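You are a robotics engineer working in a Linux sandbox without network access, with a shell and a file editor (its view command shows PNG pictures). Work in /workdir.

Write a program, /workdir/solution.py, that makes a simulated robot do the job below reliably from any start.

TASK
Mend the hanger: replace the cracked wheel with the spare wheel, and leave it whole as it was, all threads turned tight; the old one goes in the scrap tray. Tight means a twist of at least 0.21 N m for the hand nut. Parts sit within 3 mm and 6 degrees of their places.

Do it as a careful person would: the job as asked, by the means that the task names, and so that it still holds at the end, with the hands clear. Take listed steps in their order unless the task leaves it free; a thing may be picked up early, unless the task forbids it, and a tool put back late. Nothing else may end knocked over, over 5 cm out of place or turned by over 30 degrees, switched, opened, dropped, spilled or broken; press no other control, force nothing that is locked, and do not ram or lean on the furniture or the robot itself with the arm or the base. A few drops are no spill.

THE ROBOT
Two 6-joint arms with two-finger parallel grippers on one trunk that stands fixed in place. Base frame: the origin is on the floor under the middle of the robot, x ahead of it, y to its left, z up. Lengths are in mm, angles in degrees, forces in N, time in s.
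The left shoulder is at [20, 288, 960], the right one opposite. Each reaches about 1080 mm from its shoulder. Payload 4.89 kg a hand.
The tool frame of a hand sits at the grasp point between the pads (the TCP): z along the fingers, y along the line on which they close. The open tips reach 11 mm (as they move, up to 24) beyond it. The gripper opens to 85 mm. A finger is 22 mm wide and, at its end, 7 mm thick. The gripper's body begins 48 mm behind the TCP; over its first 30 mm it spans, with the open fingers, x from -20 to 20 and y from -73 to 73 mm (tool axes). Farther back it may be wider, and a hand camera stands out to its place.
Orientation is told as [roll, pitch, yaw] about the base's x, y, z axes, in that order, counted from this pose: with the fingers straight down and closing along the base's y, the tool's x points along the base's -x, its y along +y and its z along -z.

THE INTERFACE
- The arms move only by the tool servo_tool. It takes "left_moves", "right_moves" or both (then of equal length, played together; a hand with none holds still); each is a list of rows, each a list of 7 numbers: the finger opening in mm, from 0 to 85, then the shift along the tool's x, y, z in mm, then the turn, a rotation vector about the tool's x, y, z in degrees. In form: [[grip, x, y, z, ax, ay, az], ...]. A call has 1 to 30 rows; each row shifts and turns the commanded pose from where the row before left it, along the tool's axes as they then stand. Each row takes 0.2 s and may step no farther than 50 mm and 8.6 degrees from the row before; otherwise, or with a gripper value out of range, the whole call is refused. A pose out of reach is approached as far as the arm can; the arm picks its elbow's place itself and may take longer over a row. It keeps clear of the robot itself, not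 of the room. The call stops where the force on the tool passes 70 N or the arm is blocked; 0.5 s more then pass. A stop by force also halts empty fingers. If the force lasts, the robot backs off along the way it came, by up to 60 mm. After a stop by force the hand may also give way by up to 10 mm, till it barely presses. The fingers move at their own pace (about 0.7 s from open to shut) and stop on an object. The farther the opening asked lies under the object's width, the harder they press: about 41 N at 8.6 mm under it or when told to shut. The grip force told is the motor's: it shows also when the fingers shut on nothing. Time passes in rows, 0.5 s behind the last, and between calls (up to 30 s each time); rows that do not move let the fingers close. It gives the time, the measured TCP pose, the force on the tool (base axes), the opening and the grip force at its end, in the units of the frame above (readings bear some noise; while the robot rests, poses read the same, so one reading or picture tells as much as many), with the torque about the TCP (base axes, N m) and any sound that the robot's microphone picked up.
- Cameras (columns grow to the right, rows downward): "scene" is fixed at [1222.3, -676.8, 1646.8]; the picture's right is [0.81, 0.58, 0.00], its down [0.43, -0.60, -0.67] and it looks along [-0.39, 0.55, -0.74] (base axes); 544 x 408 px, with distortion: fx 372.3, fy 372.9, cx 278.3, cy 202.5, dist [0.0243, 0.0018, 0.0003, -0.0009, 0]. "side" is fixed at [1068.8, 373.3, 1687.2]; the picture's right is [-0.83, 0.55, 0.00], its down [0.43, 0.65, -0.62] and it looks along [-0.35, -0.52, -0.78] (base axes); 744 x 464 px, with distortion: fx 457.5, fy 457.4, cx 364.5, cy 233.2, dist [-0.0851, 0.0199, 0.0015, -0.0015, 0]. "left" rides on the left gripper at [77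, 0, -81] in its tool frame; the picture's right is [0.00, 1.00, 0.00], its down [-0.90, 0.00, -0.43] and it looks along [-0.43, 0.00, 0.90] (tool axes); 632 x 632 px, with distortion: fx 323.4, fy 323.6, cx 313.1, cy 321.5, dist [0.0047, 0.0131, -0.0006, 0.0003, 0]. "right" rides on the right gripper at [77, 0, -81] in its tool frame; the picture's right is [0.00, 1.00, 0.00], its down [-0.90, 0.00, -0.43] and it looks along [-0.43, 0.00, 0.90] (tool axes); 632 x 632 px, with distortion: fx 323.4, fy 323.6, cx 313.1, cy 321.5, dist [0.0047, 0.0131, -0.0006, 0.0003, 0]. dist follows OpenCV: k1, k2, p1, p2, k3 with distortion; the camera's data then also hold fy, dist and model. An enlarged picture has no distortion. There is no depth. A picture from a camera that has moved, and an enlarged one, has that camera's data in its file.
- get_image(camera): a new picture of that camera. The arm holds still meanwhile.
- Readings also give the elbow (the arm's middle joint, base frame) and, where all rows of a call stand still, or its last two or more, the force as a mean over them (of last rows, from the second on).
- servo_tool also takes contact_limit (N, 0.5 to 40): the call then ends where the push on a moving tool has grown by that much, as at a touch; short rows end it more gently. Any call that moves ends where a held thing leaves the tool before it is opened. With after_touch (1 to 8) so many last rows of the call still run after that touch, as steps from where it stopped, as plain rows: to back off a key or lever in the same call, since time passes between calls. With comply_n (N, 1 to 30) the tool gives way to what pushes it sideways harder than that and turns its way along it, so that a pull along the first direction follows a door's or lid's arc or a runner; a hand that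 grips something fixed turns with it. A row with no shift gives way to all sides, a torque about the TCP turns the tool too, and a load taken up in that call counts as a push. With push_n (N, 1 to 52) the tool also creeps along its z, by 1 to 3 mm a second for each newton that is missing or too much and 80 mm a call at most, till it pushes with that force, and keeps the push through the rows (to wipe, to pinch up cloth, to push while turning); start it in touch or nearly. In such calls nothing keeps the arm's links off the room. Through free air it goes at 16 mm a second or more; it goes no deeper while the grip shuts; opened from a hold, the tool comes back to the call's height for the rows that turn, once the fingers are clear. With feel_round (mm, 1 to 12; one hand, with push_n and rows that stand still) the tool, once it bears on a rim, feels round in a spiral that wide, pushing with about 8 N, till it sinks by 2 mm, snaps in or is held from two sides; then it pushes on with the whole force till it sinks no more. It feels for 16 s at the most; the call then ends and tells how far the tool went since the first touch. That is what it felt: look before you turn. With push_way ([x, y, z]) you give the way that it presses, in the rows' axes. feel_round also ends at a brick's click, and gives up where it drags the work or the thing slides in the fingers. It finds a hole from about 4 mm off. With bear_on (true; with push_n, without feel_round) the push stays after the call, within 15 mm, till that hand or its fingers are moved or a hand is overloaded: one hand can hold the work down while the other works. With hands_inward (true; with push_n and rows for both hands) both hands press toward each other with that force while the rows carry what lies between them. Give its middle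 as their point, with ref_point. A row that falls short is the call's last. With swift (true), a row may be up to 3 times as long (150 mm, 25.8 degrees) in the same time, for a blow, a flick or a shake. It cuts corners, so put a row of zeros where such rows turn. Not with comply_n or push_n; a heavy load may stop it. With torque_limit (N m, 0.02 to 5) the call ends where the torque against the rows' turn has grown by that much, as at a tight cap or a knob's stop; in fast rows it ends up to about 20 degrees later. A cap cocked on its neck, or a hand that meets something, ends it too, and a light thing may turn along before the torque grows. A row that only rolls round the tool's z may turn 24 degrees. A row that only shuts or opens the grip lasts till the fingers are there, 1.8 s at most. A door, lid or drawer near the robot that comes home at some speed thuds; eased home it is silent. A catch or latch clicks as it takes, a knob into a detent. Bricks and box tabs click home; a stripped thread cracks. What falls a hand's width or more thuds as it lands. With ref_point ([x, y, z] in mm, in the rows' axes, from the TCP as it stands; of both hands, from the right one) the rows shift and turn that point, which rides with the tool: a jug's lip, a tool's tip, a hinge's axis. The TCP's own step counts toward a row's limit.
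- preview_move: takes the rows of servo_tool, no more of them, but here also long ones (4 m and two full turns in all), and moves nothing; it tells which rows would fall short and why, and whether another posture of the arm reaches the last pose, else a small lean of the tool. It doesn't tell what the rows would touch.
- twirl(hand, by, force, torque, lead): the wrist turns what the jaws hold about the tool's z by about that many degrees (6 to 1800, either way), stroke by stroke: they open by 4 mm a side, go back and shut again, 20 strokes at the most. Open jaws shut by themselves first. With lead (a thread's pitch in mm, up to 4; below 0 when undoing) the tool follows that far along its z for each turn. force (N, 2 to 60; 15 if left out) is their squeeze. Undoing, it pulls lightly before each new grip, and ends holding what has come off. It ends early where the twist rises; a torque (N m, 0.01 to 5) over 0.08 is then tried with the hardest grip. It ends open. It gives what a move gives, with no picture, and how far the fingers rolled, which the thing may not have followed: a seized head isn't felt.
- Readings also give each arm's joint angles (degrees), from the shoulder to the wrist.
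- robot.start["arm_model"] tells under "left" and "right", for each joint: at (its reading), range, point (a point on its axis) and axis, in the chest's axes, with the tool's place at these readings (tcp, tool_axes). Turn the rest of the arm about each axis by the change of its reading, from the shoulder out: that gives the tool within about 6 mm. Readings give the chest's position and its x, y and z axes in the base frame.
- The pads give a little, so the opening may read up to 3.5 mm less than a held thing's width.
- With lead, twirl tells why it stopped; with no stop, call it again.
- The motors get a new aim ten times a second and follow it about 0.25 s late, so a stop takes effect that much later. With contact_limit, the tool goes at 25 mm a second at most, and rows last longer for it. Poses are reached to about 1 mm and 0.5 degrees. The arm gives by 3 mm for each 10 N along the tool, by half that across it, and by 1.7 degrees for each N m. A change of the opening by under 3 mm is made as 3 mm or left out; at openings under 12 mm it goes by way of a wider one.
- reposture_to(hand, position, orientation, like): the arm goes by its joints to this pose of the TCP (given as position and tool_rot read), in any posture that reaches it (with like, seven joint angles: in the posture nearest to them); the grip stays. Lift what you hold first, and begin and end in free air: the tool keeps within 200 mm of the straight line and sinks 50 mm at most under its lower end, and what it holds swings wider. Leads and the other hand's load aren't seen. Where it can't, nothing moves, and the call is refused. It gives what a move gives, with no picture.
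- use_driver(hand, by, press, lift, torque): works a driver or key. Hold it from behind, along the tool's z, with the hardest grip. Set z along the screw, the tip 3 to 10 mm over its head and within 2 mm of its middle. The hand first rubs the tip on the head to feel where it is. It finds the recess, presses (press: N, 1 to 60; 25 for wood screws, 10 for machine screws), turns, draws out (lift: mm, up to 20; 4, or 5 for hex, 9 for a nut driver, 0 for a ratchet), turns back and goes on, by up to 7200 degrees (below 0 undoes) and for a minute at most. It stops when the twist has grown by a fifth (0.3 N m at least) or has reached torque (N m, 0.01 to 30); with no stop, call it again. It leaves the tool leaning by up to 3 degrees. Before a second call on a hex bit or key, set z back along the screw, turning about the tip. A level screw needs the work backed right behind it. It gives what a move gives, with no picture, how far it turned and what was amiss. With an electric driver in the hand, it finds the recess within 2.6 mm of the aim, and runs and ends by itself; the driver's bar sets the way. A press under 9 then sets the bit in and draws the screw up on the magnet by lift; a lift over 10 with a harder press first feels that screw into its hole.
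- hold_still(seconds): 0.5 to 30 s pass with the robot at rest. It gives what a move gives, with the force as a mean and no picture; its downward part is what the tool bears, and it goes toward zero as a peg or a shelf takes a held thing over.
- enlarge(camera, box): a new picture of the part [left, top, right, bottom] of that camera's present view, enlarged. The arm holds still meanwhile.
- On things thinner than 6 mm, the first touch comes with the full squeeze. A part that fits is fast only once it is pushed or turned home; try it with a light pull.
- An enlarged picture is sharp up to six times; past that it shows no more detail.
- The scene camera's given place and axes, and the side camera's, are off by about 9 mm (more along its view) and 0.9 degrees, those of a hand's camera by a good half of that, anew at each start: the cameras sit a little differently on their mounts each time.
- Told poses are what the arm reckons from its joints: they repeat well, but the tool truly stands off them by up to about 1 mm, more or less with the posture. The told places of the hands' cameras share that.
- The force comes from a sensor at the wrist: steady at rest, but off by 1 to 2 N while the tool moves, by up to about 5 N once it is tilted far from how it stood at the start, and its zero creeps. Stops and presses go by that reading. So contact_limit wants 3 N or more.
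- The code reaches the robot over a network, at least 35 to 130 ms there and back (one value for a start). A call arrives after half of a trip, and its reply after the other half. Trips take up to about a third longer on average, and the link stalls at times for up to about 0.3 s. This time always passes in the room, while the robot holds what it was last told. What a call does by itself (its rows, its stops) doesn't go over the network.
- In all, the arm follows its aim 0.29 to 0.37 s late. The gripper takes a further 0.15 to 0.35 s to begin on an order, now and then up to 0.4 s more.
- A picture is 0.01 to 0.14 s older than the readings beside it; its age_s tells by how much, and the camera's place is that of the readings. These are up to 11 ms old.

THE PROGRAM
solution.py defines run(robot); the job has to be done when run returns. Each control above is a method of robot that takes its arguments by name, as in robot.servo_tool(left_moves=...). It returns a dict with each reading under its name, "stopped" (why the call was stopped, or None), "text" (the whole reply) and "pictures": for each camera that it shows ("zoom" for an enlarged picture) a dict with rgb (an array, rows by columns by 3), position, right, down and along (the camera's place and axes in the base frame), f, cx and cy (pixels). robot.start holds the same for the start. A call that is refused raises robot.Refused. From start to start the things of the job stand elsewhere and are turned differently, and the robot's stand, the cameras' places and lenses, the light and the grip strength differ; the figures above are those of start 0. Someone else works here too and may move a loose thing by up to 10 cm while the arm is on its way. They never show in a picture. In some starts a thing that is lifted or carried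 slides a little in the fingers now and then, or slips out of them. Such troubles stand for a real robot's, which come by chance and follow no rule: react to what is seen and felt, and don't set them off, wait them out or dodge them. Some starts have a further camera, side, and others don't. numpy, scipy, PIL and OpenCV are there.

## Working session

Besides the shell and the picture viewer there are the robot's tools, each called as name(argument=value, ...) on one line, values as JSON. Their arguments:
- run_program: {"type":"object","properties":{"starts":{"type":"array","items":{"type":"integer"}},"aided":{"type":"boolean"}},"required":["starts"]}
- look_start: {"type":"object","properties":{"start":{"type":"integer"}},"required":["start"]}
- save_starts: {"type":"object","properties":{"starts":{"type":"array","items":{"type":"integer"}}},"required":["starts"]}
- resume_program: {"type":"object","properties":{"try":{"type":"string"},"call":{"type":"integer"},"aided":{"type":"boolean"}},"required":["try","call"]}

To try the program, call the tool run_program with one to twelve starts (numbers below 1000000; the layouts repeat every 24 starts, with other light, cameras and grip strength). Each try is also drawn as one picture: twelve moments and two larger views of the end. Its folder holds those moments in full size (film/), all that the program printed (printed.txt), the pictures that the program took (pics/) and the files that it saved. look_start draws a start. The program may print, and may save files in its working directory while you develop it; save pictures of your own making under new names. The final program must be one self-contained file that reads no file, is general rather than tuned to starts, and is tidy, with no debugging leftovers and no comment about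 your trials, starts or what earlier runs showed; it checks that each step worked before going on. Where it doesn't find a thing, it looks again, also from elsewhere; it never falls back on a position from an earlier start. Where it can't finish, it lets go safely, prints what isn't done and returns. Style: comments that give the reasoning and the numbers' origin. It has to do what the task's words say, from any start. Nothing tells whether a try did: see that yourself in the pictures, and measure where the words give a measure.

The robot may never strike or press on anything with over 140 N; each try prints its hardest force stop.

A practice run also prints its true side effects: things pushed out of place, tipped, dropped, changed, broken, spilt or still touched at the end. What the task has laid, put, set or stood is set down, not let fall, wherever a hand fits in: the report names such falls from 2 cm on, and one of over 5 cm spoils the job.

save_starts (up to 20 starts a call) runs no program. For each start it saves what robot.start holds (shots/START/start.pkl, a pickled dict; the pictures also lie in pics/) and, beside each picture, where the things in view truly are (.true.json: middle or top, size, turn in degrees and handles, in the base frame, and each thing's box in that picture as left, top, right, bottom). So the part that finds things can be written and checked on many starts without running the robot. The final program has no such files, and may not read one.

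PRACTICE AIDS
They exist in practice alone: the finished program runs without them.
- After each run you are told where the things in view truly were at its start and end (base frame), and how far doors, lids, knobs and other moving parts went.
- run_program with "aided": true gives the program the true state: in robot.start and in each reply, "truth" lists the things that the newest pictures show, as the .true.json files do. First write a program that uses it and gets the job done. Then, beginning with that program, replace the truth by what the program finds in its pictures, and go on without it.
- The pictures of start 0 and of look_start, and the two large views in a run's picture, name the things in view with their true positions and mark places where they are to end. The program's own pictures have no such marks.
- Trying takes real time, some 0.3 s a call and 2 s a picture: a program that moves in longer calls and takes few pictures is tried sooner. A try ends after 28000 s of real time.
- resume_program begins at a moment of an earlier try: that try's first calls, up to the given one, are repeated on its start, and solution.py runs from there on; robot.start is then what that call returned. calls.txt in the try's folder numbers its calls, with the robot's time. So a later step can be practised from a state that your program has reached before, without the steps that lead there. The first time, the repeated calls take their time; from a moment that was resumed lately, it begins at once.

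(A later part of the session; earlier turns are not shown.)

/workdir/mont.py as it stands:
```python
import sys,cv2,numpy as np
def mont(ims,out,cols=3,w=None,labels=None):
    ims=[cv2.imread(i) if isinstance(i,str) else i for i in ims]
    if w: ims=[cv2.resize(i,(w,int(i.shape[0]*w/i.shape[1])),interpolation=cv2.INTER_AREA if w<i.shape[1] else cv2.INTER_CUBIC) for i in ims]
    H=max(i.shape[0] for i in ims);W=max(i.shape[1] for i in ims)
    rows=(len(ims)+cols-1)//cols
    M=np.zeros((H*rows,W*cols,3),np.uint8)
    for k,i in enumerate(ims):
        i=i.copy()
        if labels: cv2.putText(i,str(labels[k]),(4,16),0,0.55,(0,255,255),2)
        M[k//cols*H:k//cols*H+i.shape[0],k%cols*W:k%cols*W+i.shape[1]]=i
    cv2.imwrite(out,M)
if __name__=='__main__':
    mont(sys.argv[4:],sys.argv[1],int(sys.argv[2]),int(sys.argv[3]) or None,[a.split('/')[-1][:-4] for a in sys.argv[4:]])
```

run_program(starts=[103,104,105,106,108,109])

```text
start 103: the program ran to its end; ended at 1376 s after 712 calls; force stops 0; side effects: none; picture: runs/019_start103/film.png
truly, at the start (base frame, mm): hanger frame middle [813.0, -260.0, 892.0], turned -84.0 degrees; spare wheel middle [824.0, -117.0, 869.0], turned 70.0 degrees; bronze bush middle [842.0, -211.0, 881.0], turned -84.0 degrees; wheel middle [851.0, -301.0, 877.0], turned -84.0 degrees; bronze bush middle [851.0, -301.0, 881.0], turned -84.0 degrees; black collar middle [851.0, -301.0, 899.0], turned -84.0 degrees; side plate middle [846.0, -256.0, 907.0], turned -84.0 degrees; hand nut middle [842.0, -211.0, 920.0], turned -84.0 degrees; hand nut middle [851.0, -301.0, 920.0], turned -84.0 degrees; cracked wheel middle [842.0, -211.0, 877.0], turned -84.0 degrees; scrap tray top [842.0, 39.0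, 864.0], turned -85.0 degrees; door hanger leaflet middle [826.0, -643.0, 993.0], turned -89.0 degrees; middle started screw middle [995.0, -390.0, 917.0], slid to 0.0 (shut 0.0, open 22.0); right started screw middle [995.0, -460.0, 917.0], slid to 0.0 (shut 0.0, open 22.0); left started screw middle [995.0, -320.0, 917.0], slid to 0.0 (shut 0.0, open 22.0)
truly, at the end (base frame, mm): hanger frame middle [814.0, -258.0, 892.0], turned -85.0 degrees; spare wheel middle [843.0, -210.0, 877.0], turned 57.0 degrees; bronze bush middle [844.0, -210.0, 881.0], turned 92.0 degrees; wheel middle [851.0, -300.0, 877.0], turned -85.0 degrees; bronze bush middle [851.0, -300.0, 881.0], turned -85.0 degrees; side plate middle [847.0, -255.0, 907.0], turned -85.0 degrees; hand nut middle [844.0, -210.0, 920.0], turned 72.0 degrees; hand nut middle [851.0, -300.0, 920.0], turned 160.0 degrees; cracked wheel middle [841.0, 39.0, 873.0], turned -66.0 degrees; scrap tray top [842.0, 39.0, 864.0], turned -85.0 degrees; scrap tray middle [842.0, 39.0, 874.0], turned -85.0 degrees
truly, parts that move: middle started screw slides from 0 (shut) to 22 (open) mm: 0 at the start, 0 to 0 on the way, 0 at the end; right started screw slides from 0 (shut) to 22 (open) mm: 0 at the start, 0 to 0 on the way, 0 at the end; left started screw slides from 0 (shut) to 22 (open) mm: 0 at the start, 0 to 0 on the way, 0 at the end; kitchen scale tare button slides from 0 (shut) to 2 (open) mm: -0 at the start, -0 to -0 on the way, -0 at the end; left workbench drawer slides from 0 (shut) to 515 (open) mm: 0 at the start, 0 to 0 on the way, 0 at the end; driver chuck turns from 0 (shut) to 360 (open) degrees: 0 at the start, 0 to 0 on the way, 0 at the end; driver trigger slides from 0 (shut) to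 7 (open) mm: -0 at the start, -0 to -0 on the way, -0 at the end
The hanger is mended and the cracked wheel is in the tray.

start 104: the program ran to its end; ended at 958 s after 517 calls; force stops 0; side effects: none; picture: runs/019_start104/film.png
truly, at the start (base frame, mm): hanger frame middle [709.0, -108.0, 892.0], turned -72.0 degrees; spare wheel middle [783.0, 47.0, 869.0], turned -74.0 degrees; bronze bush middle [727.0, -54.0, 881.0], turned -72.0 degrees; wheel middle [755.0, -140.0, 877.0], turned -72.0 degrees; bronze bush middle [755.0, -140.0, 881.0], turned -72.0 degrees; black collar middle [755.0, -140.0, 899.0], turned -72.0 degrees; side plate middle [741.0, -97.0, 907.0], turned -72.0 degrees; hand nut middle [727.0, -54.0, 920.0], turned -72.0 degrees; hand nut middle [755.0, -140.0, 920.0], turned -72.0 degrees; cracked wheel middle [727.0, -54.0, 877.0], turned -72.0 degrees; scrap tray top [711.0, 191.0, 864.0], turned -125.0 degrees; scrap tray middle [711.0, 191.0, 874.0], turned -125.0 degrees; door hanger leaflet middle [726.0, -440.0, 993.0], turned -91.0 degrees; screw box middle [907.0, 228.0, 903.0], turned -86.0 degrees
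truly, at the end (base frame, mm): hanger frame middle [709.0, -109.0, 892.0], turned -73.0 degrees; spare wheel middle [728.0, -56.0, 877.0], turned -96.0 degrees; bronze bush middle [728.0, -56.0, 881.0], turned -63.0 degrees; wheel middle [755.0, -142.0, 877.0], turned -73.0 degrees; bronze bush middle [755.0, -142.0, 881.0], turned -73.0 degrees; side plate middle [741.0, -99.0, 907.0], turned -73.0 degrees; hand nut middle [728.0, -56.0, 920.0], turned 105.0 degrees; hand nut middle [755.0, -142.0, 920.0], turned 28.0 degrees; cracked wheel middle [711.0, 191.0, 873.0], turned -5.0 degrees; scrap tray top [711.0, 191.0, 864.0], turned -125.0 degrees; left started screw middle [895.0, -170.0, 917.0], slid to 0.0 (shut 0.0, open 22.0); kitchen scale tare button middle [879.0, -5.0, 879.0], slid to -0.0 (shut 0.0, open 2.0); middle started screw middle [895.0, -240.0, 917.0], slid to 0.0 (shut 0.0, open 22.0)
truly, parts that move: driver chuck turns from 0 (shut) to 360 (open) degrees: 0 at the start, 0 to 0 on the way, 0 at the end; left started screw slides from 0 (shut) to 22 (open) mm: 0 at the start, 0 to 0 on the way, 0 at the end; kitchen scale tare button slides from 0 (shut) to 2 (open) mm: -0 at the start, -0 to -0 on the way, -0 at the end; middle started screw slides from 0 (shut) to 22 (open) mm: 0 at the start, 0 to 0 on the way, 0 at the end; right started screw slides from 0 (shut) to 22 (open) mm: 0 at the start, 0 to 0 on the way, 0 at the end; left workbench drawer slides from 0 (shut) to 515 (open) mm: 0 at the start, 0 to 0 on the way, 0 at the end
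The hanger is mended and the cracked wheel is in the tray.

start 105: the program ran to its end; ended at 905 s after 472 calls; force stops 0; side effects: none; picture: runs/019_start105/film.png
truly, at the start (base frame, mm): hanger frame middle [678.0, -59.0, 892.0], turned -80.0 degrees; spare wheel middle [792.0, -222.0, 869.0], turned -139.0 degrees; bronze bush middle [703.0, -9.0, 881.0], turned -80.0 degrees; wheel middle [719.0, -98.0, 877.0], turned -80.0 degrees; bronze bush middle [719.0, -98.0, 881.0], turned -80.0 degrees; side plate middle [711.0, -53.0, 907.0], turned -80.0 degrees; hand nut middle [703.0, -9.0, 920.0], turned -80.0 degrees; hand nut middle [719.0, -98.0, 920.0], turned -80.0 degrees; cracked wheel middle [703.0, -9.0, 877.0], turned -80.0 degrees; scrap tray top [718.0, 166.0, 864.0], turned 118.0 degrees; door hanger leaflet middle [721.0, -525.0, 993.0], turned -91.0 degrees; driver chuck middle [937.0, -438.0, 1050.0], turned to 0.0 degrees (shut 0.0, open 360.0); right started screw middle [895.0, -310.0, 917.0], slid to 0.0 (shut 0.0, open 22.0); middle started screw middle [895.0, -240.0, 917.0], slid to 0.0 (shut 0.0, open 22.0); thick screw middle [865.0, -440.0, 863.0], turned -70.0 degrees; left started screw middle [895.0, -170.0, 917.0], slid to 0.0 (shut 0.0, open 22.0)
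truly, at the end (base frame, mm): hanger frame middle [679.0, -60.0, 892.0], turned -79.0 degrees; spare wheel middle [704.0, -9.0, 877.0], turned -149.0 degrees; bronze bush middle [704.0, -9.0, 881.0], turned -81.0 degrees; wheel middle [721.0, -98.0, 877.0], turned -79.0 degrees; bronze bush middle [721.0, -98.0, 881.0], turned -79.0 degrees; side plate middle [713.0, -54.0, 907.0], turned -79.0 degrees; hand nut middle [704.0, -9.0, 920.0], turned 61.0 degrees; hand nut middle [721.0, -98.0, 920.0], turned 163.0 degrees; cracked wheel middle [719.0, 166.0, 873.0], turned -43.0 degrees; scrap tray top [718.0, 166.0, 864.0], turned 118.0 degrees; left started screw middle [895.0, -170.0, 917.0], slid to 0.0 (shut 0.0, open 22.0); kitchen scale tare button middle [879.0, -5.0, 879.0], slid to -0.0 (shut 0.0, open 2.0); middle started screw middle [895.0, -240.0, 917.0], slid to 0.0 (shut 0.0, open 22.0); scrap tray middle [718.0, 166.0, 874.0], turned 118.0 degrees
truly, parts that move: driver chuck turns from 0 (shut) to 360 (open) degrees: 0 at the start, 0 to 0 on the way, 0 at the end; right started screw slides from 0 (shut) to 22 (open) mm: 0 at the start, 0 to 0 on the way, 0 at the end; middle started screw slides from 0 (shut) to 22 (open) mm: 0 at the start, 0 to 0 on the way, 0 at the end; left started screw slides from 0 (shut) to 22 (open) mm: 0 at the start, 0 to 0 on the way, 0 at the end; kitchen scale tare button slides from 0 (shut) to 2 (open) mm: -0 at the start, -0 to -0 on the way, -0 at the end; left workbench drawer slides from 0 (shut) to 515 (open) mm: 0 at the start, 0 to 0 on the way, 0 at the end
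The hanger is mended and the cracked wheel is in the tray.

start 106: the program ran to its end; ended at 974 s after 500 calls; force stops 0; side effects: none; picture: runs/019_start106/film.png
truly, at the start (base frame, mm): hanger frame middle [806.0, -155.0, 892.0], turned -108.0 degrees; spare wheel middle [897.0, 7.0, 869.0], turned -166.0 degrees; bronze bush middle [852.0, -123.0, 881.0], turned -108.0 degrees; wheel middle [824.0, -208.0, 877.0], turned -108.0 degrees; bronze bush middle [824.0, -208.0, 881.0], turned -108.0 degrees; black collar middle [824.0, -208.0, 899.0], turned -108.0 degrees; side plate middle [838.0, -165.0, 907.0], turned -108.0 degrees; hand nut middle [852.0, -123.0, 920.0], turned -108.0 degrees; hand nut middle [824.0, -208.0, 920.0], turned -108.0 degrees; cracked wheel middle [852.0, -123.0, 877.0], turned -108.0 degrees; scrap tray top [781.0, 141.0, 864.0], turned -67.0 degrees; scrap tray middle [781.0, 141.0, 874.0], turned -67.0 degrees; door hanger leaflet middle [825.0, -560.0, 993.0], turned -92.0 degrees
truly, at the end (base frame, mm): hanger frame middle [811.0, -154.0, 892.0], turned -108.0 degrees; spare wheel middle [857.0, -121.0, 877.0], turned 147.0 degrees; bronze bush middle [857.0, -121.0, 881.0], turned -107.0 degrees; wheel middle [829.0, -207.0, 877.0], turned -108.0 degrees; bronze bush middle [829.0, -207.0, 881.0], turned -108.0 degrees; black collar middle [829.0, -207.0, 899.0], turned -108.0 degrees; side plate middle [842.0, -164.0, 907.0], turned -108.0 degrees; hand nut middle [856.0, -121.0, 920.0], turned -2.0 degrees; hand nut middle [829.0, -207.0, 920.0], turned 49.0 degrees; cracked wheel middle [781.0, 140.0, 873.0], turned -76.0 degrees; scrap tray top [781.0, 141.0, 864.0],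 turned -67.0 degrees; scrap tray middle [781.0, 141.0, 874.0], turned -67.0 degrees
truly, parts that move: left started screw slides from 0 (shut) to 22 (open) mm: 0 at the start, 0 to 0 on the way, 0 at the end; middle started screw slides from 0 (shut) to 22 (open) mm: 0 at the start, 0 to 0 on the way, 0 at the end; kitchen scale tare button slides from 0 (shut) to 2 (open) mm: -0 at the start, -0 to -0 on the way, -0 at the end; right started screw slides from 0 (shut) to 22 (open) mm: 0 at the start, 0 to 0 on the way, 0 at the end; left workbench drawer slides from 0 (shut) to 515 (open) mm: 0 at the start, 0 to 0 on the way, 0 at the end; driver chuck turns from 0 (shut) to 360 (open) degrees: 0 at the start, 0 to 0 on the way, 0 at the end
The hanger is mended and the cracked wheel is in the tray.

start 108: the program ran to its end; ended at 914 s after 476 calls; force stops 0; side effects: none; picture: runs/019_start108/film.png
truly, at the start (base frame, mm): hanger frame middle [780.0, -212.0, 892.0], turned -74.0 degrees; spare wheel middle [753.0, -61.0, 869.0], turned 155.0 degrees; bronze bush middle [800.0, -160.0, 881.0], turned -74.0 degrees; wheel middle [825.0, -246.0, 877.0], turned -74.0 degrees; bronze bush middle [825.0, -246.0, 881.0], turned -74.0 degrees; black collar middle [825.0, -246.0, 899.0], turned -74.0 degrees; side plate middle [812.0, -203.0, 907.0], turned -74.0 degrees; hand nut middle [800.0, -160.0, 920.0], turned -74.0 degrees; hand nut middle [825.0, -246.0, 920.0], turned -74.0 degrees; cracked wheel middle [800.0, -160.0, 877.0], turned -74.0 degrees; scrap tray top [798.0, 71.0, 864.0], turned -107.0 degrees; door hanger leaflet middle [776.0, -527.0, 993.0], turned -88.0 degrees; scrap tray middle [798.0, 71.0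, 874.0], turned -107.0 degrees
truly, at the end (base frame, mm): hanger frame middle [782.0, -213.0, 892.0], turned -73.0 degrees; spare wheel middle [801.0, -160.0, 877.0], turned 131.0 degrees; bronze bush middle [802.0, -160.0, 881.0], turned -73.0 degrees; wheel middle [827.0, -247.0, 877.0], turned -74.0 degrees; bronze bush middle [827.0, -247.0, 881.0], turned -74.0 degrees; side plate middle [814.0, -203.0, 907.0], turned -74.0 degrees; hand nut middle [802.0, -161.0, 920.0], turned 28.0 degrees; hand nut middle [827.0, -247.0, 920.0], turned 178.0 degrees; cracked wheel middle [799.0, 71.0, 873.0], turned 13.0 degrees; scrap tray top [798.0, 71.0, 864.0], turned -107.0 degrees; scrap tray middle [798.0, 71.0, 874.0], turned -107.0 degrees; kitchen scale tare button middle [929.0, -105.0, 879.0], slid to -0.0 (shut 0.0, open 2.0)
truly, parts that move: left started screw slides from 0 (shut) to 22 (open) mm: 0 at the start, 0 to 0 on the way, 0 at the end; middle started screw slides from 0 (shut) to 22 (open) mm: 0 at the start, 0 to 0 on the way, 0 at the end; kitchen scale tare button slides from 0 (shut) to 2 (open) mm: -0 at the start, -0 to -0 on the way, -0 at the end; right started screw slides from 0 (shut) to 22 (open) mm: 0 at the start, 0 to 0 on the way, 0 at the end; left workbench drawer slides from 0 (shut) to 515 (open) mm: 0 at the start, 0 to 0 on the way, 0 at the end; driver chuck turns from 0 (shut) to 360 (open) degrees: 0 at the start, 0 to 0 on the way, 0 at the end
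The hanger is mended and the cracked wheel is in the tray.

start 109: the program ran to its end; ended at 904 s after 453 calls; force stops 0; side effects: none; picture: runs/019_start109/film.png
truly, at the start (base frame, mm): hanger frame middle [784.0, -75.0, 892.0], turned -85.0 degrees; spare wheel middle [755.0, 57.0, 869.0], turned 19.0 degrees; bronze bush middle [814.0, -27.0, 881.0], turned -85.0 degrees; wheel middle [822.0, -117.0, 877.0], turned -85.0 degrees; bronze bush middle [822.0, -117.0, 881.0], turned -85.0 degrees; black collar middle [822.0, -117.0, 899.0], turned -85.0 degrees; side plate middle [818.0, -72.0, 907.0], turned -85.0 degrees; hand nut middle [814.0, -27.0, 920.0], turned -85.0 degrees; hand nut middle [822.0, -117.0, 920.0], turned -85.0 degrees; cracked wheel middle [814.0, -27.0, 877.0], turned -85.0 degrees; scrap tray top [734.0, 234.0, 864.0], turned -84.0 degrees; scrap tray middle [734.0, 234.0, 874.0], turned -84.0 degrees; door hanger leaflet middle [764.0, -437.0, 993.0], turned -86.0 degrees
truly, at the end (base frame, mm): hanger frame middle [786.0, -75.0, 892.0], turned -84.0 degrees; spare wheel middle [814.0, -26.0, 877.0], turned -15.0 degrees; bronze bush middle [814.0, -27.0, 881.0], turned -85.0 degrees; wheel middle [823.0, -116.0, 877.0], turned -84.0 degrees; bronze bush middle [823.0, -116.0, 881.0], turned -84.0 degrees; side plate middle [819.0, -72.0, 907.0], turned -84.0 degrees; hand nut middle [814.0, -27.0, 920.0], turned 106.0 degrees; hand nut middle [823.0, -116.0, 920.0], turned 7.0 degrees; cracked wheel middle [734.0, 232.0, 873.0], turned 16.0 degrees; scrap tray top [734.0, 234.0, 864.0], turned -84.0 degrees; left started screw middle [945.0, -120.0, 917.0], slid to 0.0 (shut 0.0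, open 22.0); middle started screw middle [945.0, -190.0, 917.0], slid to 0.0 (shut 0.0, open 22.0)
truly, parts that move: driver chuck turns from 0 (shut) to 360 (open) degrees: 0 at the start, 0 to 0 on the way, 0 at the end; right started screw slides from 0 (shut) to 22 (open) mm: 0 at the start, 0 to 0 on the way, 0 at the end; middle started screw slides from 0 (shut) to 22 (open) mm: 0 at the start, 0 to 0 on the way, 0 at the end; left started screw slides from 0 (shut) to 22 (open) mm: 0 at the start, 0 to 0 on the way, 0 at the end; kitchen scale tare button slides from 0 (shut) to 2 (open) mm: -0 at the start, -0 to -0 on the way, -0 at the end; left workbench drawer slides from 0 (shut) to 515 (open) mm: 0 at the start, 0 to 0 on the way, 0 at the end
The hanger is mended and the cracked wheel is in the tray.
```

```bash
cd /workdir; cat > sm <<'EOF'
#!/bin/bash
for r in runs/$1_*; do echo $r; grep -h -e ' tight ' -e 'nut top' -e ' text ' -e '  off ' -e MISHAP -e ' drag ' $r/log.txt | tr -d , | cut -c1-${2:-170} | head -${3:-14}; done
EOF
chmod +x sm; ./sm 019
```

```text
runs/019_start103
398.2 MISHAP stopped in row 7 (right hand): the held thing left the tool; the commanded pose is now the measured one
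455.2 MISHAP the fingers missed the bush
499.0 MISHAP the bush doesn't stay in its place
506.6 drag bush [914.4 -291.0 872.9] [-13.9 -78.8 0.0] [-20.7 -16.0 0.0] [-1.9 0.6 13.8] 42
560.3 MISHAP the hand can't get at the bush
567.9 drag bush [900.9 -368.5 873.3] [-9.4 -3.4 0.0] [-46.0 0.0 0.0] [0.2 -0.4 11.3] 42
623.5 MISHAP the hand can't get at the bush
795.1 MISHAP stopped in row 10 (right hand): the held thing left the tool; the commanded pose is now the measured one
1291.4 tight -32 [0.0 0.04 0.13 0.19 0.27 0.34 0.28 0.15 0.21 0.17 0.4]
1301.1 nut top 0.16
1334.3 tight -25 [0.0 0.13 0.17 0.16 0.28 0.2 0.22 0.25 0.42]
1345.3 nut top -0.24
runs/019_start104
514.1 MISHAP the fingers missed the collar
546.5 MISHAP the collar doesn't stay in its place
877.4 tight -16 [0.0 0.01 0.13 0.14 0.2 0.27 0.28 0.36]
887.7 nut top 0.26
920.5 tight -33 [0.0 0.13 0.13 0.21 0.17 0.24 0.17 0.24 0.31 0.35 0.41]
930.0 nut top 0.14
runs/019_start105
828.0 tight -10 [0.0 0.03 0.13 0.16 0.26 0.28 0.4]
837.6 nut top -0.22
867.3 tight -28 [0.0 0.13 0.15 0.16 0.24 0.16 0.26 0.29 0.34 0.37]
876.9 nut top -0.04
runs/019_start106
516.4 MISHAP the fingers missed the collar
555.3 MISHAP the collar doesn't stay in its place
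894.4 tight -17 [0.0 0.13 0.22 0.29 0.31 0.19 0.36]
904.6 nut top -0.18
934.8 tight -15 [0.0 0.11 0.13 0.19 0.22 0.28 0.3 0.37]
944.5 nut top 0.0
runs/019_start108
836.0 tight -22 [0.0 0.03 0.13 0.16 0.21 0.25 0.13 0.34 0.38]
848.0 nut top -0.22
874.0 tight -20 [0.0 0.13 0.19 0.27 0.25 0.29 0.41]
883.5 nut top 0.08
runs/019_start109
820.8 tight -12 [0.0 0.04 0.13 0.18 0.19 0.27 0.37]
830.2 nut top 0.24
862.8 tight -29 [0.0 0.13 0.14 0.2 0.24 0.17 0.22 0.29 0.33 0.37]
872.7 nut top -0.2
```

```bash
cd /workdir; rm -rf src_v3; cp -r src src_v3; ./lg 019_start103 150 | awk '$1>385 && $1<900' | grep -v -e ' stop ' -e raised -e '\[\]' | head -90; python3 mont.py /tmp/m.png 3 440 $(for s in 103 104 105 106 108 109; do ls runs/019_start$s/*.jpg | tail -1; done)
```

```text
393.0 gripped bush 29.6 35.5 [-0.9 -0.4 0.0]
398.2 MISHAP row 7 (right hand): the held thing left the tool; the commanded pose is now the measured one
414.6 locate bush 0.92 (array([ 914.8 -369.6  873.1]) 177 )
432.9 locate bush 0.93 (array([ 915.3 -369.3  873.1]) 179 )
432.9 spot bush 20.8 [888.6 -373.3 860.6] 0.0 4
432.9 plan bush -78.5 [-172.2 40.0 0.0] 44
445.0 confirm bush 1.0 1.0 [914.9 -369.2 886.1] 179.5 moved [-0.3 -0.1 0.0] 
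455.2 gripped bush 20.0 0.2 [-1.3 -1.3 -0.2]
455.2 MISHAP the fingers missed the bush
460.4 spot bush 20.8 [888.6 -373.3 860.6] 0.0 4
460.4 plan bush -78.4 [-172.8 40.0 0.0] 44
464.4 confirm bush 0.0 0.0 [913.5 -369.9 886.1] 179.5 moved [-1.5 -0.7 0.0] 
481.8 locate bush 0.84 (array([ 914.3 -290.9  871.7]) 179 )
499.0 locate bush 0.89 (array([ 914.4 -291.   872.9]) 179 )
499.0 MISHAP the bush doesnt stay in its place
506.6 spot bush 20.8 [888.6 -373.3 860.6] 0.0 4
506.6 drag bush [914.4 -291.0 872.9] [-13.9 -78.8 0.0] [-20.7 -16.0 0.0] [-1.9 0.6 13.8] 42
514.5 confirm bush 0.91 0.91 [914.1 -290.8 885.9] -177.3 moved [-0.1 -0.1 0.0] 
525.9 dragged 29.6 [-0.5 -0.2 -0.2]
542.5 locate bush 0.87 (array([ 900.5 -369.   873.4]) 177 )
560.3 locate bush 0.84 (array([ 900.9 -368.5  873.3]) 177 )
560.3 MISHAP the hand cant get at the bush
567.9 spot bush 20.8 [888.6 -373.3 860.6] 0.0 4
567.9 drag bush [900.9 -368.5 873.3] [-9.4 -3.4 0.0] [-46.0 0.0 0.0] [0.2 -0.4 11.3] 42
575.0 confirm bush 0.97 0.97 [900.8 -368.0 886.3] -176.4 moved [0.2 -0.1 0.0] 
582.9 dragged 29.6 [0.1 -0.3 0.0]
599.6 locate bush 0.88 (array([ 890.8 -372.   873.4]) 177 )
623.5 locate bush 0.89 (array([ 891.6 -372.   872.7]) 179 )
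623.5 MISHAP the hand cant get at the bush
631.1 spot bush 20.8 [888.6 -373.3 860.6] 0.0 4
631.1 plan bush -80.6 [-170.9 40.0 0.0] 44
638.6 confirm bush 1.0 1.0 [891.1 -371.8 885.7] -178.5 moved [-0.4 0.1 0.0] 
645.2 gripped bush 30.0 33.4 [-1.0 -1.6 -0.1]
658.8 in hand bush 0.96 [0.3 -0.0 0.5] 0.5 0.52 [888.2 -372.4 955.8] 
667.9 lowered bush [0.2 -0.9 -3.4] [-0.5 -0.1 0.9]
685.7 locate bush 0.83 (array([ 880.7 -369.6  871.6]) 68 )
705.9 locate bush 0.76 (array([ 880.6 -369.4  873. ]) 68 )
705.9 ===== put the cracked wheel in the tray
705.9 plan cracked wheel -5.1 [-53.5 -16.0 -0.0] 72
714.9 confirm hanger 0.91 0.94 [847.0 -255.9 860.6] -83.6 moved [0.0 -0.4 0.0] 
725.1 gripped cracked wheel 57.7 40.0 [-0.4 0.1 0.4]
731.0 in hand cracked wheel 0.75 [0.7 -0.0 -1.6] 0.2 0.46 [841.5 38.5 947.5] 
731.0 confirm scrap tray 0.83 0.83 [841.5 38.2 860.6] 5.1 moved [-0.3 0.0 0.0] 
740.5 lowered cracked wheel [0.1 0.5 -0.0] [-0.9 -0.6 0.9]
744.3 ===== fit the spare wheel
744.3 plan spare wheel -3.0 [-40.8 0.0 0.0] 72
747.1 confirm spare wheel 1.0 1.0 [824.3 -116.9 860.6] -0.3 moved [0.5 0.1 0.0] 
758.0 gripped spare wheel 58.1 33.5 [0.0 -0.6 0.9]
762.9 in hand spare wheel 0.92 [0.7 -0.0 -1.0] 0.4 0.18 [842.3 -211.7 947.5] 
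762.9 confirm hanger 0.97 0.97 [846.8 -255.8 860.6] -83.7 moved [-0.2 0.1 0.0] 
774.9 lowered spare wheel [0.4 0.3 0.0] [-0.7 -0.4 1.0]
778.5 confirm hanger 0.9 0.89 [847.1 -255.9 860.6] -83.6 moved [0.3 -0.1 0.0] 
778.5 confirm spare wheel 0.92 0.92 [842.2 -210.9 868.6] 125.7 moved [-0.1 -0.1 0.0] 
778.5    offset [-45.3 0.1 8.0]
778.5 ===== fit the bush
778.5 spot bush 25.2 [846.6 -136.3 860.6] 0.0 1
778.5 plan bush -39.2 [-56.2 -8.0 0.0] 44
782.6 confirm bush 0.67 0.67 [873.5 -358.7 868.1] -62.3 moved [-0.4 0.7 0.0] 
792.6 gripped bush 29.2 34.8 [-0.6 0.2 0.3]
795.1 MISHAP row 10 (right hand): the held thing left the tool; the commanded pose is now the measured one
812.5 locate bush 0.77 (array([ 881.7 -376.7  871.5]) 68 )
833.3 locate bush 0.77 (array([ 881.8 -376.4  873.3]) 68 )
833.3 spot bush 25.2 [846.6 -136.3 860.6] 0.0 1
833.3 plan bush -39.5 [-59.1 -16.0 0.0] 44
844.7 confirm bush 0.81 0.81 [875.5 -365.8 868.4] -61.0 moved [-0.2 0.3 0.0] 
854.9 gripped bush 29.6 32.9 [-1.0 -0.3 0.5]
861.4 in hand bush 0.84 [1.2 0.0 -0.0] 0.8 0.92 [846.3 -135.8 952.0] 
870.9 lowered bush [0.9 0.1 -2.1] [-0.9 0.4 1.2]
886.6 locate bush 0.51 (array([ 846.6 -132.4  870.2]) 69 )
```

View /tmp/m.png

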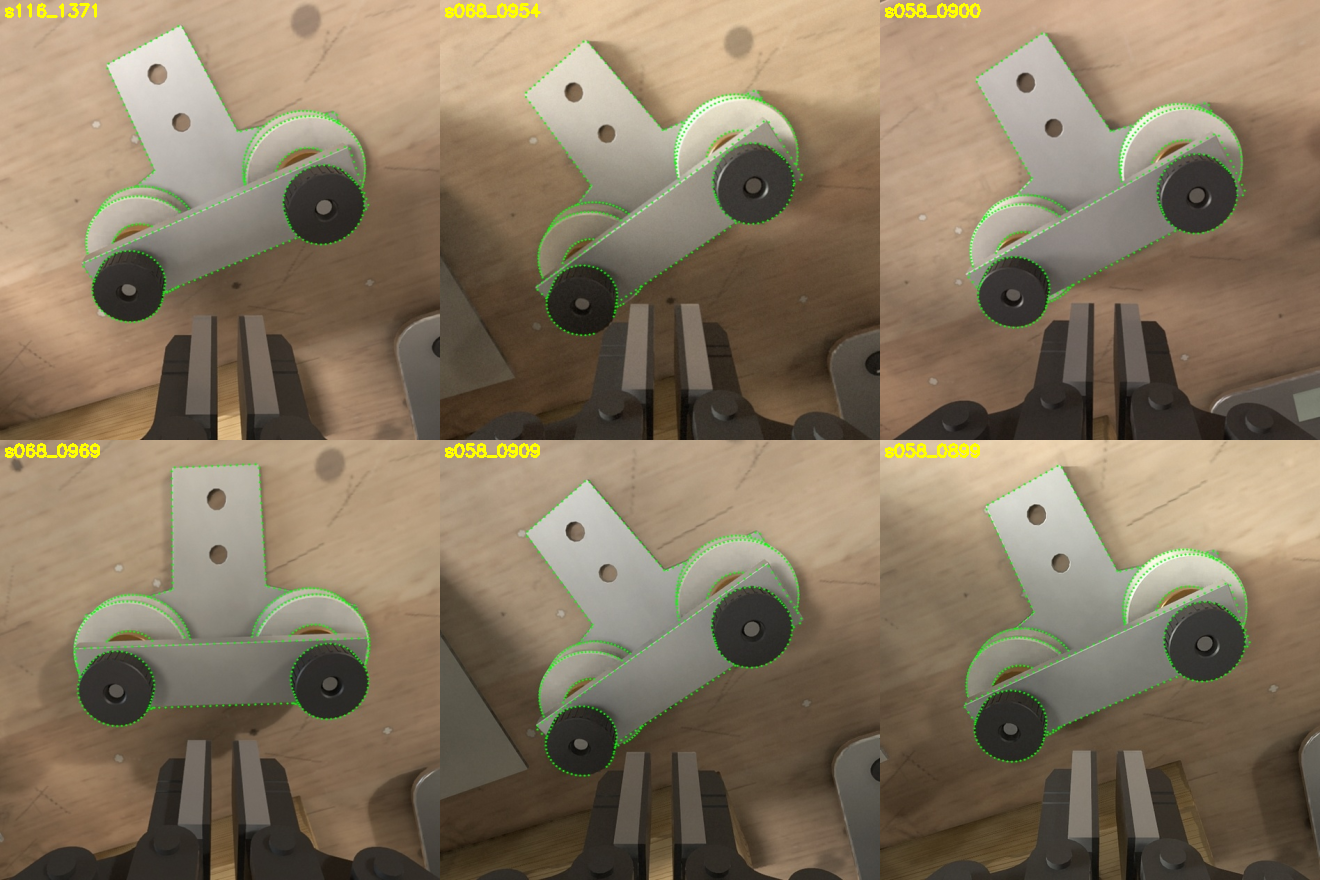

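```bash
cd /workdir && ls && cat build.sh && wc -l src/* && cat src/0_head.py src/1_shapes.py
```

```text
__pycache__
build.sh
e1.py
e2.py
e3.py
e4.py
e5.py
ed.py
exp_t.py
harness.py
lg
lib0.py
mont.py
pics
runs
shots
sm
solution.py
src
src_v1
src_v2
src_v3
start0
t1.py
t10.py
t11.py
t12.py
t13.py
t14.py
t15.py
t16.py
t17.py
t18.py
t19.py
t2.py
t3.py
t4.py
t5.py
t6.py
t7.py
t8.py
t9.py
t_common.py
truth.py
#!/bin/bash
# build.sh [final]: join src/ into solution.py
cd /workdir
if [ "$1" = final ]; then cat src/[0-9]_*.py | grep -v '#dev$' > solution.py
else cat src/[0-9]_*.py src/dev.py $1 > solution.py; fi
python3 -m py_compile solution.py && wc -l solution.py
   10 src/0_head.py
  285 src/1_shapes.py
  302 src/2_vision.py
  183 src/3_motion.py
  261 src/4_bench.py
  745 src/5_job.py
   23 src/dev.py
 1809 total
"""Mend the door hanger: swap its cracked wheel for the spare.

The hanger lies on its back. Each of its two studs carries a wheel, a bush and a collar; a side
plate and two hand nuts go over both. The right hand does the work and the looking. The left
one presses the loose frame to the bench while nuts are broken free and made tight.

Things are found by fitting their known shapes to the hand camera's pictures, afresh before
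each grasp and each setting down. Grips are checked by their width, seats by their height and
nuts by their twist.
"""
import math
from contextlib import suppress
from dataclasses import dataclass
from itertools import takewhile

import cv2
import numpy as np
from scipy import ndimage
from scipy.spatial import cKDTree
from scipy.spatial.transform import Rotation

UP = np.array([0.0, 0.0, 1.0])


# ---------------------------------------------------------------- geometry

def turn(vector):
    """Rotation matrix of a rotation vector in degrees."""
    return Rotation.from_rotvec(np.array(vector, float), degrees=True).as_matrix()


def bearing(vector):
    return math.degrees(math.atan2(vector[1], vector[0]))


def wrap(angle, period=360.0):
    return (angle + period / 2) % period - period / 2


def norm(vectors):
    return np.linalg.norm(vectors, axis=-1)


def unit(vector):
    return vector / (norm(vector) + 1e-9)


class Pose:
    """A place p and axes R (as columns). Calling it maps own points to the parent frame."""

    def __init__(self, p=(0, 0, 0), R=None):
        self.p = np.array(p, float)
        self.R = np.eye(3) if R is None else R

    def __call__(self, points):
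        return np.asarray(points, float) @ self.R.T + self.p

    def __mul__(self, other):
        return Pose(self(other.p), self.R @ other.R)

    def inverse(self):
        return Pose(-self.p @ self.R, self.R.T)

    def moved(self, shift):
        return Pose(self.p + shift, self.R)

    def at_height(self, z):
        return Pose([self.p[0], self.p[1], z], self.R)

    def near(self, other):
        """Within 6 mm and 6 degrees: close enough for a plan made for the other to hold."""
        return norm(self.p - other.p) < 6 and np.abs(self.R - other.R).max() < 0.1

    @property
    def yaw(self):
        return bearing(self.R[:, 0])

    @property
    def tilt(self):
        return math.degrees(math.acos(np.clip(self.R[2, 2], -1, 1)))


def flat(p, yaw=0.0):
    return Pose(p, turn([0, 0, yaw]))


def raised(points, z):
    return np.c_[points, np.full(len(points), z)]


class Prism:
    """A convex, anticlockwise polygon drawn out from z0 to z1: all shapes are made of these."""

    def __init__(self, corners, z0, z1, colour=None):
        self.corners, self.z0, self.z1 = np.array(corners, float), z0, z1
        self.colour = colour        # without one it shows no outline of its own
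        self.vertices = np.r_[raised(self.corners, z0), raised(self.corners, z1)]
        sides = np.roll(self.corners, -1, 0) - self.corners
        self.along = raised(sides / norm(sides)[:, None], 0)
        counts = np.ceil(norm(sides) / 3).astype(int)
        self.rim_side = np.repeat(np.arange(len(sides)), counts)
        share = np.concatenate([(np.arange(n) + 0.5) / n for n in counts])
        self.rim = self.corners[self.rim_side] + share[:, None] * sides[self.rim_side]
        walls = np.cross(self.along, UP)
        self.planes = np.r_[walls, [UP, -UP]]
        self.levels = np.r_[(walls[:, :2] * self.corners).sum(1), z1, -z0]

    def outline(self, eye):
        """Points and tangents of the edges between faces turned to and from the eye."""
        *facing, top_seen, foot_seen = self.planes @ eye > self.levels
        facing, points, tangents = np.array(facing), [], []
        # The low walls of steel plates have the wood's colour, so only their faces show.
        if self.colour == "steel" and self.z1 - self.z0 < 10 and top_seen != foot_seen:
            facing[:] = False
        for z, seen in ((self.z1, top_seen), (self.z0, foot_seen)):
            keep = facing[self.rim_side] != seen
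            points.append(raised(self.rim[keep], z))
            tangents.append(self.along[self.rim_side[keep]])
        corners = self.corners[facing != np.roll(facing, 1)]
        for z in np.arange(self.z0 + 1.5, self.z1, 3.0):
            points.append(raised(corners, z))
            tangents.append(np.tile(UP, (len(corners), 1)))
        return np.concatenate(points), np.concatenate(tangents)

    def hides(self, points, eye, grow):
        """Which sight lines from the points to the eye pass through the grown prism."""
        outside = points @ self.planes.T - self.levels - grow
        rate = (eye - points) @ self.planes.T + 1e-9
        crossing = -outside / rate
        enters = np.where(rate < 0, crossing, 0).max(1).clip(0, None)
        leaves = np.where(rate > 0, crossing, 1).min(1)
        return enters < leaves

    def gap(self, points):
        """How far points lie outside (exact before a face, a little short at a corner)."""
        return (points @ self.planes.T - self.levels).max(1)


def disc(diameter, z0, z1, colour=None, x=0.0):
    count = 48 if diameter > 15 else 24
    angles = np.arange(count) * 2 * math.pi / count
    radius = diameter / 2 / math.cos(math.pi / count)
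    return Prism(np.c_[x + radius * np.cos(angles), radius * np.sin(angles)], z0, z1, colour)


def box(x0, x1, y0, y1, z0, z1, colour=None):
    y0, y1 = sorted((y0, y1))
    return Prism([(x0, y0), (x1, y0), (x1, y1), (x0, y1)], z0, z1, colour)


def rounded_square(width, radius):
    quarter = np.radians([0, 30, 60, 90])
    corner = (width / 2 - radius) * (1 + 1j) + radius * np.exp(1j * quarter)
    corners = np.concatenate([corner * 1j ** k for k in range(4)])
    return np.c_[corners.real, corners.imag]


@dataclass(eq=False)
class Kind:
    """A sort of thing. Its origin is the middle of its foot, z up."""
    name: str
    solids: list
    period: float = 0.0         # the turn after which it looks the same; 0 if it is round
    height: float = 0.0
    width: float = 0.0          # between the pads
    waist: float = 0.0          # height of the middle of what the pads press on
    hold: float = 0.0           # height of the finger tips over its foot in a grip
    seat: float = 0.0           # height of its foot over the bench when it is mounted
    tilts: tuple = (0,)         # the different ways in which it can come to rest

    @property
    def radius(self):
        return max(norm(solid.corners).max() for solid in self.solids)


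def wheel_kind(name, colour):
    solids = [disc(57.8, 0.8, 2.4, colour), disc(46, 2.4, 16.1), disc(57.8, 16.1, 16.7, colour)]
    return Kind(name, solids, height=18, width=58, waist=9, hold=1.8, seat=8, tilts=(0, 90))


# Sizes in mm, measured on the parts. The discs end where their chamfers begin, because
# that is where their outlines lie when seen from above. In a grip the finger tips stay
# nearly 2 mm over whatever the part rests on.
STUDS = (-45.0, 45.0)           # along the frame's x; its stem points along its -y
PITCH = 1.25                    # of their M8 thread
FREE = 6 * 360.0                # a free nut rests on its stud six turns over its seat
WHEEL = wheel_kind("spare wheel", "white")
CRACKED = wheel_kind("cracked wheel", "brown")
BUSH = Kind("bush", [disc(18, 1, 18.5, "bronze"), disc(30, 18.5, 25.5, "bronze")],
            height=26, width=30, waist=22, hold=19.6, seat=8, tilts=(0, 71, 180))
COLLAR = Kind("collar", [disc(22, 0.5, 8.5, "black")],
              height=9, width=22, waist=4.5, hold=1.8, seat=34, tilts=(0, 90))
PLATE = Kind("side plate", [box(-64, 64, -15, 15, 0.3, 7.8, "steel")], period=180,
             height=8, width=30, waist=4, hold=1.5, seat=43)
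NUT = Kind("hand nut", [disc(16, 0, 5.6, "black"), disc(30.2, 5.6, 16.4, "black")],
           height=17, width=30, waist=11, hold=4, seat=51, tilts=(0, 38, 90, 180))
FRAME = Kind("hanger", [
    Prism([(-72, 18), (-72, -18), (-24, -30), (24, -30), (72, -18), (72, 18)], 0, 4.8, "steel"),
    Prism([(-24.07, -29), (-20, -85), (20, -85), (24.07, -29)], 0, 4.8, "steel"),
    *(disc(10, 9, 49.5, "steel", x) for x in STUDS),
    *(disc(8, 49.5, 63.7, "steel", x) for x in STUDS)], period=360, height=65)
FRAME_THICKNESS = 5.0
TRAY = Kind("scrap tray", [Prism(rounded_square(104, 8), 2.7, 26.5, "red")],
            period=90, height=28)
TRAY_FLOOR = 4.0


def assembled(parts):
    """The frame and those of the parts that are on it, as one shape."""
    solids = [Prism(solid.corners + [part.stud, 0], solid.z0 + part.seat, solid.z1 + part.seat,
                    solid.colour)
              for part in parts if part.stud is not None for solid in part.kind.solids]
    return Kind(FRAME.name, FRAME.solids + solids, FRAME.period, FRAME.height)


@dataclass(eq=False)
class Body:
    kind: Kind
    pose: Pose = None
    stud: float = None          # where along the frame's x it is mounted, if it is
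    undone: float = 0.0         # the degrees by which a nut is turned off its seat

    def at(self, pose):
        return Body(self.kind, pose, undone=self.undone)

    def outline(self, eye):
        """Own points and tangents of the edges seen from the eye, and whose solid each is."""
        eye = self.pose.inverse()(eye)
        pieces = [solid.outline(eye) for solid in self.kind.solids]
        points, tangents = (np.concatenate(column) for column in zip(*pieces))
        owners = np.repeat(np.arange(len(pieces)), [len(piece[0]) for piece in pieces])
        for k, solid in enumerate(self.kind.solids):
            covered = (solid.gap(points) < 0.05) | solid.hides(points, eye, -0.15)
            keep = np.where(owners == k, solid.colour is not None, ~covered)
            points, tangents, owners = points[keep], tangents[keep], owners[keep]
        return points, tangents, owners

    def hides(self, points, eye):
        inward = self.pose.inverse()
        points, eye = inward(points), inward(eye)
        return np.any([solid.hides(points, eye, 1.0) for solid in self.kind.solids], 0)

    def gap(self, points):
        points = self.pose.inverse()(points)
        return np.min([solid.gap(points) for solid in self.kind.solids], 0)

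    def surface(self):
        """Points round the upper edges and down the sides: what a hand could meet."""
        return self.pose(np.concatenate([raised(solid.rim[::2], z) for solid in self.kind.solids
                                         for z in np.arange(solid.z1, solid.z0, -20)]))

    @property
    def seat(self):
        return self.kind.seat + np.clip(self.undone, 0, FREE) / 360 * PITCH

    @property
    def vertices(self):
        return self.pose(np.concatenate([solid.vertices for solid in self.kind.solids]))

    @property
    def lowest(self):
        return self.vertices[:, 2].min()

    @property
    def middle(self):
        return self.pose([0, 0, self.kind.height / 2])


def lying(kind, tilt):
    """The pose of a thing that rests on the origin, tipped toward x."""
    body = Body(kind, Pose(R=turn([0, tilt, 0])))
    return body.pose.moved([-body.middle[0], 0, -body.lowest]) if tilt else body.pose


def tip_reach(opening):
    """How far the finger tips stand beyond the TCP: they swing forward as they close."""
    return float(np.interp(opening, [0, 22, 30, 40, 58, 70, 85],
                           [23.8, 23.8, 23.2, 22.1, 19.1, 15.9, 10.8]))


def hand_kind(opening):
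    """The gripper's body, pads, fingers and knuckles in the tool frame."""
    half, tip = opening / 2, tip_reach(opening)
    solids = [box(-20, 20, -span, span, back, front) for span, back, front in
              ((63 + 0.12 * opening, -80, -56), (52 + 0.25 * opening, -56, -42))]
    for side in (-1, 1):
        solids += [box(-11, 11, side * half, side * (half + 7.5), tip - 38, tip),
                   box(-8, 8, side * (half + 7), side * (half + 14.5), tip - 42, tip - 8),
                   box(-20, 20, side * (half + 1), side * (half + 32), -50, tip - 41)]
    return Kind("hand", solids)


WRIST = Kind("wrist and camera", [disc(84, -290, -78), box(40, 102, -22, 22, -125, -74)])
```

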